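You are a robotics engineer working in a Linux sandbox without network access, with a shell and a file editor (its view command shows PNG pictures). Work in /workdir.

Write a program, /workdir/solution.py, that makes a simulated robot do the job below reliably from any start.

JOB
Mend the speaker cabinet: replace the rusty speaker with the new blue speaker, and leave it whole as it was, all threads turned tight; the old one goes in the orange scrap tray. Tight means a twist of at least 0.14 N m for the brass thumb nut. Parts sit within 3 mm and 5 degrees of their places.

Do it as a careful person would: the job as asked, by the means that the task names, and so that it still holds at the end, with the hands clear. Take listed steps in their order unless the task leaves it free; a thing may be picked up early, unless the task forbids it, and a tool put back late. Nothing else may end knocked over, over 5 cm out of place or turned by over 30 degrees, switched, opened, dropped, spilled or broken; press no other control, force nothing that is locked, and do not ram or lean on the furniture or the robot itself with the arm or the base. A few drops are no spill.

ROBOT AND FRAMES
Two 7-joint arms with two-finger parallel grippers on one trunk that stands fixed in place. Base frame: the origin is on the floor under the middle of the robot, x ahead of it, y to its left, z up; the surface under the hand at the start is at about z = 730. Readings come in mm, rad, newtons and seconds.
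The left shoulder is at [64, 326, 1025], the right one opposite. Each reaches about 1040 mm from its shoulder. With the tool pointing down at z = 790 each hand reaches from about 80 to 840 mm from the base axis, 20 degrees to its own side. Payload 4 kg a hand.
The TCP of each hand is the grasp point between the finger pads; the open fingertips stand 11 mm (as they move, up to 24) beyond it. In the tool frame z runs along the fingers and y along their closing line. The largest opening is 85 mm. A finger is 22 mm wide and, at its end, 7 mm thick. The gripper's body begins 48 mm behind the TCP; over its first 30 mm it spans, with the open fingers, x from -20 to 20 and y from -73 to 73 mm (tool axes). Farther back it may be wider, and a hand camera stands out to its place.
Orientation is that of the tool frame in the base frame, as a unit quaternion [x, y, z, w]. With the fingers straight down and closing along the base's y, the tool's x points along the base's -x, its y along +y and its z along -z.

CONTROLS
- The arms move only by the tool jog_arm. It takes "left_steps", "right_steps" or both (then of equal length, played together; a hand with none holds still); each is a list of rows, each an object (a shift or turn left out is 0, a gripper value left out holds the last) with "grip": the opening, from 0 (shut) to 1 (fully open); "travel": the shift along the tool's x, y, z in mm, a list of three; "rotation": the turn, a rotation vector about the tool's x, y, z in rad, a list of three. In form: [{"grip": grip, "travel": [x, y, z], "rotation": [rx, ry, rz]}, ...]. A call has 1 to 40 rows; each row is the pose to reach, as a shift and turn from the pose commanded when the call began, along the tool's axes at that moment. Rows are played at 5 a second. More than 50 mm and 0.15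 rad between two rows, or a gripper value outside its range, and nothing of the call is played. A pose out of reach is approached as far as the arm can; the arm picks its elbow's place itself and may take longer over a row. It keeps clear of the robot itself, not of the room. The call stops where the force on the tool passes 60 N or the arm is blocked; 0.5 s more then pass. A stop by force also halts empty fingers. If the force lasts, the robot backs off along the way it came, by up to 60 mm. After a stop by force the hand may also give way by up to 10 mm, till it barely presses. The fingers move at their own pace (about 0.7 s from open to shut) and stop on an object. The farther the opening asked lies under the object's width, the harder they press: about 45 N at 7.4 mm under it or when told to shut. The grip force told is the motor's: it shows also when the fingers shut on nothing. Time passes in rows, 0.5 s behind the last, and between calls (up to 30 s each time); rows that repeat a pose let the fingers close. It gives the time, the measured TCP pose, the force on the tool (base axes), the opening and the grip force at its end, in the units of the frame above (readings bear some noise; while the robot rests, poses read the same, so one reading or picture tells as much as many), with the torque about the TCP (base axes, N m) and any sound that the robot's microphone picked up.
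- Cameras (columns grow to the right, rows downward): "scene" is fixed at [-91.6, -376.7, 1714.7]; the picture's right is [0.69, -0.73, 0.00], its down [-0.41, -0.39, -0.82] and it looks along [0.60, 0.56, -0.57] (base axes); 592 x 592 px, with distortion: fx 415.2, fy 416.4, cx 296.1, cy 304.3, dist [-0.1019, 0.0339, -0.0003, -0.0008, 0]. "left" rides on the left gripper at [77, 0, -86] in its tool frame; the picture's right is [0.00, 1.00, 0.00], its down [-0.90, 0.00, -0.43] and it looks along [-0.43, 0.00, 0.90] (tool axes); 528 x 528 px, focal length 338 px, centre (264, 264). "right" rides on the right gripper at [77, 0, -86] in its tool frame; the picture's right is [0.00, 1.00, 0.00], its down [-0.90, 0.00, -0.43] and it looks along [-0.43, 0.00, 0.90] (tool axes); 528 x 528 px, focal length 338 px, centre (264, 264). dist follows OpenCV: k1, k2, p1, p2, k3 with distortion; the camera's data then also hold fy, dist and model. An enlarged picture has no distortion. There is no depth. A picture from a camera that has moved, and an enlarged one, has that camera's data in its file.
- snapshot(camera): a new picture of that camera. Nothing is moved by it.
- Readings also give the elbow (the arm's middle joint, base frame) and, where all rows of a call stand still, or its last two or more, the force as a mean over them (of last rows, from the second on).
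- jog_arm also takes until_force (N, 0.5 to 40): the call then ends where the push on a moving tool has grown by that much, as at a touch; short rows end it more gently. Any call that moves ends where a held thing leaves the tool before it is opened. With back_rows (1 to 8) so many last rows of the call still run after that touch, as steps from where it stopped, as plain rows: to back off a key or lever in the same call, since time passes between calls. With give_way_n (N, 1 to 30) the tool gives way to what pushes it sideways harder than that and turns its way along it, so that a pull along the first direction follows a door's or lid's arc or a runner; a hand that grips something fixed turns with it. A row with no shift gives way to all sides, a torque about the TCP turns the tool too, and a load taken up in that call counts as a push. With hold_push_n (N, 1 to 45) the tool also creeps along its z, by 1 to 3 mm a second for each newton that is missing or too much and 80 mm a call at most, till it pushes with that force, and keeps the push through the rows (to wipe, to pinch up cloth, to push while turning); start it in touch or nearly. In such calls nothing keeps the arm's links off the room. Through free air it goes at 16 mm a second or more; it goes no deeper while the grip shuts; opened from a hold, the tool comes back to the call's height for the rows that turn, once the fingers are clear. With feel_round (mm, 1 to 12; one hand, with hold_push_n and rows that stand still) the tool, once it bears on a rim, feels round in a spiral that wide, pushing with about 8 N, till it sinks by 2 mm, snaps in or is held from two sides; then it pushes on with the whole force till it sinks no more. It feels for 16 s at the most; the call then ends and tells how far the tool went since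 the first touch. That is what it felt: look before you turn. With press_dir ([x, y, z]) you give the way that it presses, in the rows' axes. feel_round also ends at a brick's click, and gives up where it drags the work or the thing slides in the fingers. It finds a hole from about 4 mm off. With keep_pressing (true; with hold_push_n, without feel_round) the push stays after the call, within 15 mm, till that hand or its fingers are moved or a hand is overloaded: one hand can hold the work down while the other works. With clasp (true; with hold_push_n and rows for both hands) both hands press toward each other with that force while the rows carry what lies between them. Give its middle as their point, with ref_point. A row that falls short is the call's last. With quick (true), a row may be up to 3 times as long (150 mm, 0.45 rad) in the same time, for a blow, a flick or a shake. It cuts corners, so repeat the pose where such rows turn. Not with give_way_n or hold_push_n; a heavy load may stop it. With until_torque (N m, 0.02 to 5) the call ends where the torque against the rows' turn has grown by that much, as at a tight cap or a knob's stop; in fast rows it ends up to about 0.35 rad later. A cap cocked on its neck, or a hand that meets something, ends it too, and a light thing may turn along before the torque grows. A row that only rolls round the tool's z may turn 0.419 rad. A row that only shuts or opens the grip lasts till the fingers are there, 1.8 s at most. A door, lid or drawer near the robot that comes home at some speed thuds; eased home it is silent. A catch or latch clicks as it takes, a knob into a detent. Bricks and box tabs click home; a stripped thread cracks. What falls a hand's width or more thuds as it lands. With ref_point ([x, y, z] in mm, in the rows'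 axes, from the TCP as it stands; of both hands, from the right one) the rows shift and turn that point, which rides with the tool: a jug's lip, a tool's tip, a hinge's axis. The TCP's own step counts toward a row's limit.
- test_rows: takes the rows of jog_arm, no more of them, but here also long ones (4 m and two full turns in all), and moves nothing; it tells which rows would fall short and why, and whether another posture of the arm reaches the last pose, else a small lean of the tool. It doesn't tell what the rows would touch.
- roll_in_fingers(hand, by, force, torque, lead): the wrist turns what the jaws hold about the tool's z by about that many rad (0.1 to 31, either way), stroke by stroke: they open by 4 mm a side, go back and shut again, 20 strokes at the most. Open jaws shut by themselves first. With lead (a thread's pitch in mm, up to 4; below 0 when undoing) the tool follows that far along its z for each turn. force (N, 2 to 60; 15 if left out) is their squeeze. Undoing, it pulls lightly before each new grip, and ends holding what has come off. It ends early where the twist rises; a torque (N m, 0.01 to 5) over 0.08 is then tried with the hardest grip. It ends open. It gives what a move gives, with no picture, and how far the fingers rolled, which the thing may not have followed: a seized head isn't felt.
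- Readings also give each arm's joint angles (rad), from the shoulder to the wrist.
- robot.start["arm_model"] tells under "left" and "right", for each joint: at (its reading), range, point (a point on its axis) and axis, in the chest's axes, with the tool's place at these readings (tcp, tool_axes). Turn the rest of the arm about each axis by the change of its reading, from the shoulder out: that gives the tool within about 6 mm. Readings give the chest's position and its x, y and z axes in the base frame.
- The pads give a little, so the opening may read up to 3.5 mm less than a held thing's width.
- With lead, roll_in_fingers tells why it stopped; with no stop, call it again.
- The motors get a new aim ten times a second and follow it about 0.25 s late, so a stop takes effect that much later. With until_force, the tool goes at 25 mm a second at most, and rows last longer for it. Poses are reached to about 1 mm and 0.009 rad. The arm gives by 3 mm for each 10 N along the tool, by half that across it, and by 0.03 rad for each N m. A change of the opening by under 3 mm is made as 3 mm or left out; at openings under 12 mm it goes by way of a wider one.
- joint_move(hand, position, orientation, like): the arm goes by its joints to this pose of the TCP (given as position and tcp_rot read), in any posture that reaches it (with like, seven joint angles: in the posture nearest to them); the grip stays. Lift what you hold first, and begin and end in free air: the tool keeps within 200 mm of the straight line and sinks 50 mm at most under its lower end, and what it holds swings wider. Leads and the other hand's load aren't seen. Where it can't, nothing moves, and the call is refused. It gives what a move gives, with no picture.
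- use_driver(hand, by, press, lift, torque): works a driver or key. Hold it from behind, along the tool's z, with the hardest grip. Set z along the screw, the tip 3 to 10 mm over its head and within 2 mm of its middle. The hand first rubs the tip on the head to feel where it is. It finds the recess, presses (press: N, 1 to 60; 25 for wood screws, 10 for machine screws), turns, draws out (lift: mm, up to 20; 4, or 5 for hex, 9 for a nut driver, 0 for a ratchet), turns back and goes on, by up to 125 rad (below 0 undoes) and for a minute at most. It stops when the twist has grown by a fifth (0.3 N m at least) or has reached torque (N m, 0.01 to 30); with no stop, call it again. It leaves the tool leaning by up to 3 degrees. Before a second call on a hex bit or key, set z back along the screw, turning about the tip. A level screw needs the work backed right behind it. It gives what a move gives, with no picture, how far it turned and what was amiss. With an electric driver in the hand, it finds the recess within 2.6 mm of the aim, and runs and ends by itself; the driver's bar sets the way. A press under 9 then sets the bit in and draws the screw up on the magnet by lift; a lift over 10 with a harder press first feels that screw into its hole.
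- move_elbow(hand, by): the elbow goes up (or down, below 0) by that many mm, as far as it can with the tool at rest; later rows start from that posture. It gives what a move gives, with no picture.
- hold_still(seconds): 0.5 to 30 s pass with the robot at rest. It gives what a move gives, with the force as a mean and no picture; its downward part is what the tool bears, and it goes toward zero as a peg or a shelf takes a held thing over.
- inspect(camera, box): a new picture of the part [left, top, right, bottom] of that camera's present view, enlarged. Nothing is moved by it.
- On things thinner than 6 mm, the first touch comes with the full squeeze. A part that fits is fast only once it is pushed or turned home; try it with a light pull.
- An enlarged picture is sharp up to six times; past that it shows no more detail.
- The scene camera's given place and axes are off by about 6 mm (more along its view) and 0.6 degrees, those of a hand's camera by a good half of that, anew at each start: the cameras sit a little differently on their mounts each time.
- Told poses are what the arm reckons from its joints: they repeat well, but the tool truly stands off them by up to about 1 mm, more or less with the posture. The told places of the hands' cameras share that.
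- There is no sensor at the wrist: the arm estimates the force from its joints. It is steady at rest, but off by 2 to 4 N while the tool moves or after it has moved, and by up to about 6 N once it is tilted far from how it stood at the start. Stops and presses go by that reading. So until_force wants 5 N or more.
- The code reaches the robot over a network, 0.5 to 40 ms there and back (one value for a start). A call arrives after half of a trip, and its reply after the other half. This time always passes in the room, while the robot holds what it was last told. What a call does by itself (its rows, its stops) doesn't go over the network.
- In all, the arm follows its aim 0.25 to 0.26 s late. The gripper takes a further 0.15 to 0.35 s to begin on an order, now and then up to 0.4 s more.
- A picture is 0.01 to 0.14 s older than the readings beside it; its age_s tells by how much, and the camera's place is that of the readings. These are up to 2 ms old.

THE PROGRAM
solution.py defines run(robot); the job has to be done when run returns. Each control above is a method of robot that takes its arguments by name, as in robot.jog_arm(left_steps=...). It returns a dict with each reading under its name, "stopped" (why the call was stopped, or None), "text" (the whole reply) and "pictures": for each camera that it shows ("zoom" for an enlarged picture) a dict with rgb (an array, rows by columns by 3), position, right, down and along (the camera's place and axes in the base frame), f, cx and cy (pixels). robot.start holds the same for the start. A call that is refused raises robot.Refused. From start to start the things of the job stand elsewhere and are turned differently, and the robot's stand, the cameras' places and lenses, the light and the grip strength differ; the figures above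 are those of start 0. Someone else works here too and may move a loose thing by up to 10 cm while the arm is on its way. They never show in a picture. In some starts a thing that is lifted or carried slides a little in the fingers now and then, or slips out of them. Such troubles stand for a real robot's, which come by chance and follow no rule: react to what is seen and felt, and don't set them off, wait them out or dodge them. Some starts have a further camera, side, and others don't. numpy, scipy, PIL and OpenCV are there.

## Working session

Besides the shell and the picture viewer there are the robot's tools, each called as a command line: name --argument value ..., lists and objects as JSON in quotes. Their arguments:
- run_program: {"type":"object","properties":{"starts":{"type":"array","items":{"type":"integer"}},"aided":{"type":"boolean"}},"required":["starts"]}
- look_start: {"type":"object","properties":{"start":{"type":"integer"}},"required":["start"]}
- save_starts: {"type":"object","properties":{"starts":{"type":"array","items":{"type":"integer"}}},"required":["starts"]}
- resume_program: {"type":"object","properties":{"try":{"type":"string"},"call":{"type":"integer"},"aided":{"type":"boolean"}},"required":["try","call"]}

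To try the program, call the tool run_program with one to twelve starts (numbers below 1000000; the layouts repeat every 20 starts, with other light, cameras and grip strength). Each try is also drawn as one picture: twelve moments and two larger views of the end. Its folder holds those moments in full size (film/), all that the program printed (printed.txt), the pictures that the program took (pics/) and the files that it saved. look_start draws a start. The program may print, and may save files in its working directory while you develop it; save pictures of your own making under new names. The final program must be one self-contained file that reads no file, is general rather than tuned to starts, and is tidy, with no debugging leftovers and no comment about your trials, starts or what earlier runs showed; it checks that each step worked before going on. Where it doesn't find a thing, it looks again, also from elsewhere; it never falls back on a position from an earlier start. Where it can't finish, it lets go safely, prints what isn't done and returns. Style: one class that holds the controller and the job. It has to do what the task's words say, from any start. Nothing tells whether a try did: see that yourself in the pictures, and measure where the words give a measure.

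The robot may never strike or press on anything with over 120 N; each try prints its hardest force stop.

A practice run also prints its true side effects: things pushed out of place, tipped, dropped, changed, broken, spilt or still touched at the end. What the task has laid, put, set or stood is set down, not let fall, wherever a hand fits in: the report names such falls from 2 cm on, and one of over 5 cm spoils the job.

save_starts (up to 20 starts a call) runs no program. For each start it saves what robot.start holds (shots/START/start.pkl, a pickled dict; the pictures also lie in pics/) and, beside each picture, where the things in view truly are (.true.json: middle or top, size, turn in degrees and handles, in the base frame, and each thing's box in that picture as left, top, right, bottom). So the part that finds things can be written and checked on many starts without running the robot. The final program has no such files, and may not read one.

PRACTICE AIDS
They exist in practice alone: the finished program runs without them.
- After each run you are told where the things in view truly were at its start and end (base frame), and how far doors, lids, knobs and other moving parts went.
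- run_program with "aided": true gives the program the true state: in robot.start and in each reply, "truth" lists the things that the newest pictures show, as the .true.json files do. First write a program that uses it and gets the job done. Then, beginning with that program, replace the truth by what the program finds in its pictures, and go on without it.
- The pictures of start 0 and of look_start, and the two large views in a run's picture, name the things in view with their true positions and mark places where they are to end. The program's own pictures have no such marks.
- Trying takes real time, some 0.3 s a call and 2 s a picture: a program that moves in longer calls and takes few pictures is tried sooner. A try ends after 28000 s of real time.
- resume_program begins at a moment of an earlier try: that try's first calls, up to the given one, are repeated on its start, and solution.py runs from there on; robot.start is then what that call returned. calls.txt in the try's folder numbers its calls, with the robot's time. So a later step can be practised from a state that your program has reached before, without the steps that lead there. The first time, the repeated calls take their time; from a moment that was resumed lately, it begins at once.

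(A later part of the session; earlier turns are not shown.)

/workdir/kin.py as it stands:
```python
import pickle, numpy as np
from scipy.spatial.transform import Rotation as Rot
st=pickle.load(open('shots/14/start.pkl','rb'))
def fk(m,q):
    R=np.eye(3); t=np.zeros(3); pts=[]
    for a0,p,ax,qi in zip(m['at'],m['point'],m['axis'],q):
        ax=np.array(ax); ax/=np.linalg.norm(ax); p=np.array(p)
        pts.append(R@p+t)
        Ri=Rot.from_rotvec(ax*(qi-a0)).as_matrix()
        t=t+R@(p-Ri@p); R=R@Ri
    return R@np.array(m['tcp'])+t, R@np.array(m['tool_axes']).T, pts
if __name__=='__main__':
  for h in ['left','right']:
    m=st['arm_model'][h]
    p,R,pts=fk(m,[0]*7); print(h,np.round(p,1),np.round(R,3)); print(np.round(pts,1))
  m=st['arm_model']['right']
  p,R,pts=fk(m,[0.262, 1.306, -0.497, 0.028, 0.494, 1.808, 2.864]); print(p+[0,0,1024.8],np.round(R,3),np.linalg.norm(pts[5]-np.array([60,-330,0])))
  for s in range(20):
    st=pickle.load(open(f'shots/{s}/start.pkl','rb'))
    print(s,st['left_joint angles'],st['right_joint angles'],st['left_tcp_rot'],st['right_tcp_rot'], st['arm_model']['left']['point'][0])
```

```bash
cd /workdir && ls && wc -l lib.py body.py vt.py kin.py && cat lib.py
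```

```text
body.py
kin.py
lib.py
mont.py
pics
pk.py
runs
shots
solution.py
start0
tab.py
vt.py
   92 lib.py
  118 body.py
   29 vt.py
   20 kin.py
  259 total
import numpy as np, json
from scipy.spatial.transform import Rotation as Rot
def Rz(a): return Rot.from_euler('z',a,degrees=True).as_matrix()
def Ry(a): return Rot.from_euler('y',a,degrees=True).as_matrix()
def ori(az,tilt=0): return Rz(az)@Ry(-tilt)@np.diag([1.,-1,-1])
def wrap(a,p=360): return (a+p/2)%p-p/2
SH=np.array([60,330,1025.])
def stretch(p,az,tilt): return np.linalg.norm(np.array(p)-309.5*ori(az,tilt)[:,2]-SH)
def bearing(p): return np.degrees(np.arctan2(p[1]-SH[1],p[0]-SH[0]))
UP=np.array([0,0,1.])
class C:
    def __init__(s,robot,h='left'):
        s.r=robot; s.st=dict(robot.start); s.h=h
        if h+'_position' not in s.st: s.upd(robot.hold_still(seconds=0.5))
        s.sync(); s.az,s.tilt=s.angles()
    def upd(s,o):
        s.st.update(o); return o
    def pose(s,h=None):
        h=h or s.h
        return np.array(s.st[h+'_position'],float),Rot.from_quat(s.st[h+'_tcp_rot']).as_matrix()
    def angles(s):
        p,R=s.pose(); az=np.degrees(np.arctan2(R[0,1],-R[1,1])); b=bearing(p)
        return b+wrap(az-b),np.degrees(np.arcsin(R[2,0]))
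    def sync(s): s.p,s.R=s.pose()
    def play(s,poses,grip=None,tag='',**kw):
        rows=[]; last=np.zeros(3)
        for p,az,tilt in poses:
            w=Rot.from_matrix(s.R.T@ori(az,tilt)).as_rotvec()
            if np.linalg.norm(w-last)>2: w=w*(1-2*np.pi/np.linalg.norm(w))
            last=w
            row={'travel':(s.R.T@(p-s.p)).tolist(),'rotation':w.tolist()}
            if grip is not None: row['grip']=grip
            rows.append(row)
        o=s.upd(s.r.jog_arm(**{s.h+'_steps':rows},**kw))
        az0=s.az
        s.p,s.az,s.tilt=poses[-1]; s.R=ori(s.az,s.tilt)
        if o['stopped']:
            if 'measured one' in o['stopped']:
                s.sync(); s.az=s.angles()[0]
            else:
                d=poses[-1][0]-poses[0][0]; d=d/max(1e-6,np.linalg.norm(d))
                s.p=s.p+d*((s.pose()[0]-s.p)@d)
        s.rep(o,tag); return o
    def move(s,p=None,az=None,tilt=None,grip=None,step=45,rstep=8.2,hold=0,**kw):
        p=s.p if p is None else np.array(p,float); az=s.az if az is None else az; tilt=s.tilt if tilt is None else tilt
        n=int(max(1,np.ceil(np.linalg.norm(p-s.p)/step),np.ceil(np.hypot(az-s.az,tilt-s.tilt)/rstep)))
        poses=[(s.p+(p-s.p)*f,s.az+(az-s.az)*f,s.tilt+(tilt-s.tilt)*f) for f in np.minimum(1,np.arange(1,n+1+hold)/n)]
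        for i in range(0,len(poses),20 if abs(az-s.az)>160 and rstep<10 else 40):
            o=s.play(poses[i:i+(20 if abs(poses[-1][1]-poses[0][1])*n/max(1,n-1)>160 and rstep<10 else 40)],grip,'move',**kw)
            if o['stopped']: break
        return o
    def settle(s,tol=0.4,n=2):
        p=s.p.copy()
        for i in range(n):
            if np.linalg.norm((s.pose()[0]-p)[:2])<tol: break
            s.sync(); s.move(p)
    def turn(s,az,dz=0,pivot=0,**kw):
        "about the upright axis through the point pivot mm beyond the TCP"
        q=s.p+pivot*ori(s.az,s.tilt)[:,2]
        if s.tilt==0:
            by=-np.radians(az-s.az); n=int(np.ceil(abs(by)/0.41))
            rows=[{'travel':[0,0,-dz*(i+1)/n],'rotation':[0,0,by*(i+1)/n]} for i in range(n)]
            o=s.upd(s.r.jog_arm(**{s.h+'_steps':rows},**kw))
            s.p=s.p+dz*UP; s.az=az; s.R=s.R@Rz(np.degrees(by))
            if o['stopped']: s.sync(); s.az=s.angles()[0]
            s.rep(o,'roll'); return o
        n=int(np.ceil(abs(az-s.az)/8.2))
        return s.play([(q+dz*f*UP-pivot*ori(s.az+(az-s.az)*f,s.tilt)[:,2],s.az+(az-s.az)*f,s.tilt) for f in np.arange(1,n+1)/n],tag='swing',**kw)
    def grip(s,mm,**kw): return s.play([(s.p,s.az,s.tilt)],mm/85,tag='grip',**kw)
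    def rep(s,o,tag=''):
        h=s.h; p,R=s.pose()
        print('%6.1f %-5s'%(o['t'],tag),p,'%.0f/%.0f'%(s.az,s.tilt),'err',np.round(p-s.p,1),np.round(np.degrees(Rot.from_matrix(R@ori(s.az,s.tilt).T).as_rotvec()),1),'F',o.get(h+'_ft_force'),'Tz',o.get(h+'_torque')[2],'g',o.get(h+'_grip_width'),o.get(h+'_grip_force'),'q4,7',o[h+'_joint angles'][3],o[h+'_joint angles'][6],
          [l[:150] for l in o['text'].split('\n') if not l.startswith(('left_','right_','chest','head','t:','left joints','right joints'))] or '')
    def still(s,t=0.5):
        o=s.upd(s.r.hold_still(seconds=t)); s.rep(o,'still'); return o
    def keep(s,o,tag):
        import pickle
        s.k=getattr(s,'k',0)+1
        pic=list(o['pictures'].values())[0]
        pickle.dump(dict(pic=pic,pose=s.pose(),width=s.st[s.h+'_grip_width'],truth=o.get('truth')),open('v%03d_%s.pkl'%(s.k,tag),'wb'))
        s.T=o.get('truth',[]); return o
    def snap(s,tag,cam=None): return s.keep(s.r.snapshot(camera=cam or s.h),tag)
    def zoom(s,tag,box): return s.keep(s.r.inspect(camera=s.h,box=box),tag)
    def tr(s,name,near=None):
        T=[t for t in s.T if t['name'].startswith(name)]
        if near is not None: T.sort(key=lambda t:np.linalg.norm(np.array(t['centre'][:2])-near[:2]))
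        if not T: print('   not seen',name); return None,None
        t=T[0]; print('    true',t['name'],t['centre'],t['yaw'],t['tilt'])
        return np.array(t['centre']),t['yaw']
    def view(s,P,dist,az,tilt,grip=None):
        R=ori(az,tilt); look=R@np.array([-0.43,0,0.903])
        return s.move(np.array(P)-dist*look-R@np.array([77,0,-86.]),az,tilt,grip)
```

```bash
cd /workdir && cat body.py && cat vt.py && cat pk.py
```

```text
PIV=14
def nut_grasp(P):
    b=bearing(P)
    if stretch([P[0],P[1],802],0,0)<722: return 0,b-155,b+155
    ok=[d for d in range(0,90,2) if stretch([P[0],P[1],798],b+d,15)<716]
    return 15,b-max(ok),b+max(ok)
def nut_tcp(P,top,az,tilt):
    return np.array([P[0],P[1],top-4+tilt*0.15])-PIV*ori(az,tilt)[:,2]
def sp_tcp(P,top,az,tilt):
    t=np.radians(tilt)
    return np.array([P[0],P[1],top-15+10*np.cos(t)+11*np.sin(t)])-10*ori(az,tilt)[:,2]
def plan(A,ta,B,tb,dyaws):
    best=None
    for tilt in (0,15,25,35,45):
        for d in dyaws:
            for az in range(-200,160,5):
                if max(abs(az-bearing(A)),abs(az+d-bearing(B)))>(140 if tilt==0 else 100): continue
                s=max(stretch(sp_tcp(P,t,a,tilt),a,tilt) for P,t,a in ((A,ta,az),(A,885,az),(B,tb,az+d),(B,885,az+d)))
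                if s<718 and (best is None or s<best[0]): best=(s,az,az+d,tilt)
        if best: return best
def run(robot):
    c=C(robot)
    robot.joint_move(hand='right',position=[330,-540,1080],orientation=c.st['right_tcp_rot'])
    q=Rot.from_matrix(ori(-20,25)).as_quat().tolist()
    o=c.upd(robot.joint_move(hand='left',position=[600,60,1080],orientation=q,like=[0.4,0.3,0,1.2,0,1.2,0]))
    c.sync(); c.az,c.tilt=-20,25; c.rep(o,'joint'); print(o['left_joint angles'])
    c.snap('survey'); c.tr('new'); c.tr('orange')
    C0,_=c.tr('brown'); C0[2]=817
    for az,tilt,d in ((-25,25,260),(-115,0,200),(-175,0,190),(-90,0,150),(0,0,190),(90,0,190)):
        c.view(C0,d,az,tilt); c.still(); c.snap('calib')
    c.move([C0[0],C0[1],875],90,0,grip=0.45); c.settle(); c.snap('panel_hover')
    c.move([C0[0],C0[1],848]); c.move([C0[0],C0[1],830],step=3,until_force=5); c.still()
    c.move([C0[0],C0[1],843]); c.grip(0); c.snap('panel_grip')
    for i in range(5):
        c.move(c.p+6*UP,step=2)
        if c.pose()[0][2]>846: break
    c.move([C0[0],C0[1],862]); c.snap('panel_held'); c.tr('brown')
    PK=np.array([715,C0[1]+285,0])
    c.move(PK+862*UP,step=30); c.move(PK+792*UP,step=30); c.snap('panel_held'); c.tr('brown')
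    c.move(PK+770*UP,step=3,until_force=5); c.grip(40); c.move(PK+870*UP)
    c.view([C0[0],C0[1],780],230,-25,25,grip=1); c.snap('inside')
    nuts=[c.tr('brass',C0+d)[0] for d in ([-49,49,0],[49,49,0],[-49,-49,0],[49,-49,0])]
    parks=[np.array([590,C0[1]+190+60*i,0.]) for i in range(4)][::-1]
    for P,K in zip(nuts,parks):
        tilt,lo,hi=nut_grasp(P); mid=(lo+hi)/2; print('nut',P,tilt,lo,hi)
        c.move(nut_tcp(P,860,lo,tilt),lo,tilt,grip=0.38)
        c.move(nut_tcp(P,822,lo,tilt)); c.zoom('nut_hover',[164,180,364,380]); P=c.tr('brass',P)[0]
        c.move(nut_tcp(P,786,lo,tilt),step=10,until_force=8)
        turned=0
        while turned<360*9:
            c.grip(13); c.turn(hi,(hi-lo)/360*0.8,PIV); turned+=hi-lo
            if turned>360*5.6:
                p=c.p.copy(); z=c.pose()[0][2]; c.move(p+5*UP,step=2.5)
                if c.pose()[0][2]-z>3: break
                c.move(p)
            c.grip(29); c.turn(lo,0,PIV)
        print('turns',turned/360)
        c.grip(0); c.move(c.p+30*UP); c.zoom('nut_held',[164,180,364,380]); c.tr('brass',c.p)
        c.move(nut_tcp(P,852,hi,tilt))
        c.move(nut_tcp(K,852,0,tilt),0); c.move(nut_tcp(K,776,0,tilt)); c.zoom('nut_held',[164,180,364,380]); c.tr('brass',c.p)
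        c.move(nut_tcp(K,756,0,tilt),step=3,until_force=5); c.grip(32); c.move(nut_tcp(K,860,0,tilt))
    c.view([C0[0],C0[1],780],230,-25,25,grip=1); c.snap('old'); A,ya=c.tr('rusty')
    c.view([568,C0[1]-310,760],300,-45,30); c.snap('tray'); B,yb=c.tr('orange')
    s,a0,a1,tilt=plan(A,806,B,794,[wrap(yb-ya,90)+k*90 for k in (-1,0,1)]); print('plan',s,a0,a1,tilt)
    c.move(sp_tcp(A,860,a0,tilt),a0,tilt); c.snap('old_hover'); A,ya=c.tr('rusty')
    c.move(sp_tcp(A,806,a0,tilt),step=10,until_force=8); c.grip(0); c.snap('old_grip')
    for i in range(4): c.move(c.p+6*UP,step=2)
    c.move(sp_tcp(A,880,a0,tilt),step=20); c.snap('old_held'); c.tr('rusty')
    c.move(sp_tcp(B,880,a1,tilt),a1,step=25); c.move(sp_tcp(B,830,a1,tilt),step=25); c.snap('old_held'); c.tr('rusty')
    c.move(sp_tcp(B,785,a1,tilt),step=4,until_force=6); c.grip(85); c.move(sp_tcp(B,880,a1,tilt)); c.snap('old_done'); c.tr('rusty')
    c.view([C0[0],C0[1],765],200,-25,25); c.still(); c.snap('studs'); c.zoom('studs',[130,130,398,398]); K,_=c.tr('cream'); B=K+[11,0,0]
    c.view([740,C0[1]-280,760],300,-35,40); c.snap('new'); A,ya=c.tr('new')
    s,a0,a1,tilt=plan(A,790,B,806,[wrap(-90-ya,90)+k*90 for k in (-1,0,1)]); print('plan',s,a0,a1,tilt)
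    c.move(sp_tcp(A,860,a0,tilt),a0,tilt); c.snap('new_hover'); A,y2=c.tr('new'); a1-=wrap(y2-ya,90)
    c.move(sp_tcp(A,790,a0,tilt),step=10,until_force=8); c.grip(0); c.snap('new_grip')
    c.move(sp_tcp(A,880,a0,tilt),step=20); c.snap('new_held'); c.tr('new')
    c.move(sp_tcp(B,880,a1,tilt),a1,step=25); c.move(sp_tcp(B,840,a1,tilt),step=20); c.settle(); c.snap('new_held'); A,y2=c.tr('new')
    c.move(c.p+[B[0]-A[0],B[1]-A[1],-12],a1-wrap(y2+90,90)); c.settle(); c.snap('new_held'); c.tr('new')
    c.move(c.p-30*UP,step=2,until_force=6); c.still(); c.snap('new_down'); c.tr('new')
    for i in range(3): c.move(c.p-5*UP,step=2)
    c.move(c.p+15*UP); c.move(c.p+4*UP); c.move(c.p-4*UP); c.grip(85); c.move(c.p+70*UP)
    c.view([C0[0],C0[1],765],200,-25,25); c.still(); c.snap('new_in'); c.zoom('new_in',[130,130,398,398]); c.tr('new')
    K,_=c.tr('cream'); B=K+[11,0,0]
    c.view([590,C0[1]+280,755],250,0,25); c.snap('parked')
    for i,(d,K) in enumerate(zip(([-49,49,0],[49,49,0],[-49,-49,0],[49,-49,0]),parks)):
        P=B+d; tilt,lo,hi=nut_grasp(P); print('nut',P,tilt,lo,hi)
        c.move(nut_tcp(K,860,0,tilt),0,tilt,grip=0.42); c.move(nut_tcp(K,802,0,tilt)); c.zoom('park_hover',[164,180,364,380]); K=c.tr('brass',K)[0]
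        c.move(nut_tcp(K,766,0,tilt),step=10,until_force=8); c.grip(0); c.zoom('nut_grip',[164,180,364,380])
        c.move(nut_tcp(K,852,0,tilt)); c.move(nut_tcp(P,852,hi,tilt),hi); c.move(nut_tcp(P,828,hi,tilt)); c.settle()
        c.zoom('stud_hover',[194,200,334,380]); N=c.tr('brass',P)[0]
        if c.st['left_grip_width']<10: print('lost'); continue
        c.move(nut_tcp(P,803,hi,tilt),step=10); c.settle()
        c.move(nut_tcp(P,782,hi,tilt),step=2,until_force=5); c.zoom('nut_on',[194,200,334,380]); N=c.tr('brass',P)[0]
        c.move(nut_tcp(P,788.5,hi,tilt)); c.grip(13)
        turned=0; dz=-2.1
        while turned<360*8:
            a=c.az; o=c.turn(lo,-(hi-lo)/360*0.8,PIV,until_torque=0.25); turned+=a-c.az
            if o['stopped'] and turned>360*4.5: break
            c.grip(29); c.move(nut_tcp(P,max(786,790.6-turned/360*0.8),c.az,tilt)); c.turn(hi,0,PIV); c.grip(13)
        print('turns',turned/360)
        c.grip(29); c.snap('seated'); c.tr('brass',P); c.turn(min(hi,(lo+hi)/2+45),0,PIV); c.move(nut_tcp(P,786,c.az,tilt)); c.grip(0)
        if i%2:
            for k in range(10): c.move(nut_tcp(P,786,c.az-6,tilt),c.az-6,hold=2)
        else:
            c.move(nut_tcp(P,786,c.az-80,tilt),c.az-80,rstep=2.5,until_torque=0.3)
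        c.grip(29); c.snap('seated'); c.tr('brass',P)
        if tilt==0:
            o=c.upd(robot.roll_in_fingers(hand='left',by=1.0,force=20,torque=0.3,lead=0.8)); c.sync(); c.az=c.angles()[0]; c.rep(o,'rif'); c.snap('seated'); c.tr('brass',P)
        c.move(nut_tcp(P,860,c.az,tilt))
    c.view([C0[0],C0[1],780],230,-25,25,grip=1); c.snap('inside_new'); K,_=c.tr('cream'); B=K+[11,0,0]
    c.view([PK[0],PK[1],756],260,0,25); c.snap('panel_park'); A,ya=c.tr('brown'); az=90+wrap(ya+90,180)
    c.move([A[0],A[1],820],az,0,grip=0.45); c.snap('panel_park'); A,ya=c.tr('brown')
    c.move([A[0],A[1],782],step=10); c.grip(0); c.move([A[0],A[1],862]); c.move([B[0],B[1],862],90,step=30); c.settle(); c.snap('panel_held'); c.tr('brown')
    c.move([B[0],B[1],835],step=2,until_force=5); c.snap('panel_down'); c.tr('brown')
    for i in range(8):
        o=c.move(c.p-4*UP,step=2)
        if 'heard' in o: break
    c.move(c.pose()[0]); c.grip(40); c.move(c.p+60*UP); c.view([C0[0],C0[1],817],260,-25,25,grip=1); c.snap('end'); c.tr('brown')
import json, numpy as np, cv2
from PIL import Image
def load(path):
    d=json.load(open(path.replace('.png','.json')))
    d={k:(np.array(v) if isinstance(v,list) else v) for k,v in d.items()}
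    d['rgb']=np.array(Image.open(path).convert('RGB')); return d
def proj(c,P):
    Q=np.asarray(P,float)-c['position']
    z=Q@c['along']; return np.stack([c['cx']+c['f']*(Q@c['right'])/z, c['cy']+c['f']*(Q@c['down'])/z],-1)
def back(c,uv,z):
    uv=np.asarray(uv,float)
    d=c['along']+((uv[...,0:1]-c['cx'])/c['f'])*c['right']+((uv[...,1:2]-c['cy'])/c['f'])*c['down']
    return c['position']+d*((z-c['position'][2])/d[...,2:3])
def ortho(c,cx,cy,z,half,res,grid=10):
    n=int(2*half/res)
    g=(np.arange(n)+.5)*res-half
    X,Y=np.meshgrid(cx+g,cy+g,indexing='ij')
    uv=proj(c,np.stack([X,Y,np.full_like(X,z)],-1)).astype(np.float32)-0.5
    im=cv2.remap(c['rgb'],uv[...,0],uv[...,1],cv2.INTER_CUBIC)
    if grid:
        o=im.copy()
        for k in np.arange(-(half//grid)*grid,half+1,grid):
            i=int((k+half)/res)
            cv2.line(o,(i,0),(i,n),(0,255,255),1); cv2.line(o,(0,i),(n,i),(0,255,255),1)
            if k%(2*grid)==0:
                cv2.putText(im,str(int(k)),(i,12),0,0.4,(255,0,0),1); cv2.putText(im,str(int(k)),(0,i),0,0.4,(255,0,0),1)
        im=cv2.addWeighted(im,0.8,o,0.2,0)
    return im
def gam(im,g=0.6): return (255*(im/255.)**g).astype(np.uint8)
import sys,pickle
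from PIL import Image, ImageDraw
out=sys.argv[1]; cols=int(sys.argv[2]); sz=int(sys.argv[3]); fs=sys.argv[4:]
rows=(len(fs)+cols-1)//cols
W=Image.new('RGB',(cols*sz,rows*sz))
for i,f in enumerate(fs):
    im=Image.fromarray(pickle.load(open(f,'rb'))['pic']['rgb']); k=sz/max(im.size)
    im=im.resize((int(im.size[0]*k),int(im.size[1]*k)),Image.LANCZOS)
    ImageDraw.Draw(im).text((3,3),'/'.join(f.split('/')[-2:]),fill=(255,0,0))
    W.paste(im,((i%cols)*sz,(i//cols)*sz))
W.save(out,quality=90)
```

```bash
cd /workdir && ls runs runs/010_start3 | head -150 && for s in 2 9 17 34 8 19; do echo == $s; grep -n -i "lost\|left the\|leaves\|slip\|thud\|heard\|Traceback\|Error" runs/010_start$s/printed.txt | cut -c1-330 | head -20; done
```

```text
runs:
002_start4
003_start4
004_start1
004_start4
005_start4
006_start4
007_start4
008_start4
009_start0
009_start1
009_start14
010_start10
010_start11
010_start17
010_start19
010_start2
010_start3
010_start34
010_start5
010_start6
010_start7
010_start8
010_start9

runs/010_start3:
calls.txt
film
film.png
pics
printed.txt
solution.py
v001_survey.pkl
v002_calib.pkl
v003_calib.pkl
v004_calib.pkl
v005_calib.pkl
v006_calib.pkl
v007_calib.pkl
v008_panel_hover.pkl
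v009_panel_grip.pkl
v010_panel_held.pkl
v011_panel_held.pkl
v012_inside.pkl
v013_nut_hover.pkl
v014_nut_held.pkl
v015_nut_held.pkl
v016_nut_hover.pkl
v017_nut_held.pkl
v018_nut_held.pkl
v019_nut_hover.pkl
v020_nut_held.pkl
v021_nut_held.pkl
v022_nut_hover.pkl
v023_nut_held.pkl
v024_nut_held.pkl
v025_old.pkl
v026_tray.pkl
v027_old_hover.pkl
v028_old_grip.pkl
v029_old_held.pkl
v030_old_held.pkl
v031_old_done.pkl
v032_studs.pkl
v033_studs.pkl
v034_new.pkl
v035_new_hover.pkl
v036_new_grip.pkl
v037_new_held.pkl
v038_new_held.pkl
v039_new_held.pkl
v040_new_down.pkl
v041_new_in.pkl
v042_new_in.pkl
v043_parked.pkl
v044_park_hover.pkl
v045_nut_grip.pkl
v046_stud_hover.pkl
v047_nut_on.pkl
v048_seated.pkl
v049_seated.pkl
v050_seated.pkl
v051_park_hover.pkl
v052_nut_grip.pkl
v053_stud_hover.pkl
v054_nut_on.pkl
v055_seated.pkl
v056_seated.pkl
v057_seated.pkl
v058_park_hover.pkl
v059_nut_grip.pkl
v060_stud_hover.pkl
v061_nut_on.pkl
v062_seated.pkl
v063_seated.pkl
v064_seated.pkl
v065_park_hover.pkl
v066_nut_grip.pkl
v067_stud_hover.pkl
v068_nut_on.pkl
v069_seated.pkl
v070_seated.pkl
v071_seated.pkl
v072_inside_new.pkl
v073_panel_park.pkl
v074_panel_park.pkl
v075_panel_held.pkl
v076_panel_down.pkl
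v077_end.pkl
== 2
27:  56.9 move  [681.1 140.5 855.1] 90/0 err [0.1 0.5 0.1] [-0.2  0.   0.2] F [1.1, -0.2, -1.8] Tz -0.04 g 18.1 44.9 q4,7 0.904 -1.754 ['heard: pop']
166: 390.2 move  [610.  244.4 861.9] 64/0 err [0. 0. 0.] [-0.3  0.1 -0. ] F [0.6, -1.5, -0.6] Tz 0.07 g 0.0 16.9 q4,7 1.381 -0.834 ['stopped in row 9 (left hand): the held thing left the tool; the commanded pose is now the measured one']
433:lost
440: 925.9 move  [590.9 329.7 864.5] 0/0 err [0. 0. 0.] [ 0.2 -0.2 -0. ] F [-0.3, -0.7, -1.9] Tz -0.02 g 0.0 36.2 q4,7 1.489 0.457 ['stops so far: 1', 'stopped in row 2 (left hand): the held thing left the tool; the commanded pose is now the measured one']
444:lost
463: 955.3 move  [681.5 138.5 843.2] 90/0 err [ 0.5 -0.5 14.5] [-0.1 -0.2 -0.2] F [-4.9, 0.7, 21.3] Tz 0.19 g 18.1 44.4 q4,7 0.934 -1.463 ['heard: snap', 'stops so far: 1']
== 9
24:  53.5 move  [681.  139.8 848.7] 90/0 err [ 0.  -0.2 -0.3] [-0.1 -0.1  0. ] F [1.2, 1.8, -3.1] Tz -0.1 g 17.9 44.0 q4,7 0.916 -1.751 ['heard: pop']
119: 275.7 move  [602.8 424.1 862.5] 14/0 err [0. 0. 0.] [-0.2  0.1 -0. ] F [1.7, 1.3, 0.1] Tz -0.05 g 0.0 12.3 q4,7 1.393 0.175 ['stopped in row 17 (left hand): the held thing left the tool; the commanded pose is now the measured one']
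339: 720.9 move  [619.1 399.8 854.6] -0/0 err [0. 0. 0.] [0.2 0.1 0. ] F [1.2, 0.9, -1.4] Tz -0.11 g 0.0 34.7 q4,7 1.354 0.529 ['stopped in row 2 (left hand): the held thing left the tool; the commanded pose is now the measured one']
345:lost
== 17
27:  52.9 move  [680.3 139.6 854.2] 90/0 err [-0.7 -0.4 -0.8] [-0.2  0.1  0. ] F [0.4, -0.9, -3.5] Tz 0.05 g 17.9 43.8 q4,7 0.908 -1.747 ['heard: pop']
574:1205.7 move  [680.6 140.1 843.6] 90/0 err [ 0.6  0.1 14.6] [-0.1 -0.1 -0.2] F [-5.8, 3.1, 21.2] Tz 0.01 g 17.9 43.4 q4,7 0.939 -1.457 ['heard: snap']
== 34
24:  54.2 move  [681.4  39.5 851.1] 90/0 err [ 0.4 -0.5  2.1] [-0.2 -0.3  0. ] F [-0.1, -1.1, -2.4] Tz -0.1 g 18.1 51.7 q4,7 0.653 -1.962 ['heard: pop']
483:lost
646:1323.2 move  [680.2  39.8 844.3] 90/0 err [0.2 0.8 6.9] [ 0.3 -0.3 -0.1] F [-0.3, 1.2, 7.4] Tz -0.07 g 18.1 52.0 q4,7 0.674 -1.864 ['heard: snap']
== 8
25:  54.0 move  [681.6 140.4 854.5] 90/0 err [ 0.6  0.4 -0.5] [-0.1 -0.1 -0.1] F [-0.3, -1.7, -2.6] Tz -0.24 g 18.2 40.4 q4,7 0.902 -1.751 ['heard: pop']
45:  76.8 roll  [633.7 189.1 795.1] -114/0 err [0. 0. 0.] [-0.1 -0.2 -0. ] F [-0.1, -2.5, -2.3] Tz 0.05 g 19.1 20.2 q4,7 1.262 1.525 ['stopped in row 3 (left hand): the held thing left the tool; the commanded pose is now the measured one']
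103: 224.9 move  [623.7 246.3 862.6] -139/0 err [0. 0. 0.] [ 0.  -0.1  0. ] F [-2.4, -1.7, -2.3] Tz -0.02 g 0.0 29.2 q4,7 1.283 1.773 ['stopped in row 4 (left hand): the held thing left the tool; the commanded pose is now the measured one']
293: 617.0 move  [ 398.1 -161.1  904.3] -57/35 err [-0.9 -0.2  8. ] [ 0.2 -0.6 -0.2] F [-2.1, -2.1, -1.4] Tz 0.34 g 85.1 0.1 q4,7 1.897 0.78 ['heard: thud, thud', 'stops so far: 4, the hardest at 86 N']
298:Traceback (most recent call last):
306:TypeError: unsupported operand type(s) for +: 'NoneType' and 'list'
== 19
25:  53.4 move  [680.8  89.6 854.9] 90/0 err [-0.2 -0.4 -0.1] [-0.2  0.1  0. ] F [-1.4, -0.3, -2.4] Tz 0.01 g 18.0 46.1 q4,7 0.791 -1.852 ['heard: pop']
377: 802.0 move  [632.9 139.4 798.4] 21/0 err [0. 0. 0.] [-0.1 -0.2  0. ] F [-1.5, 0.2, 0.4] Tz 0.02 g 0.0 35.5 q4,7 1.203 -0.838 ['stops so far: 1', 'stopped in row 3 (left hand): the held thing left the tool; the commanded pose is now the measured one']
```

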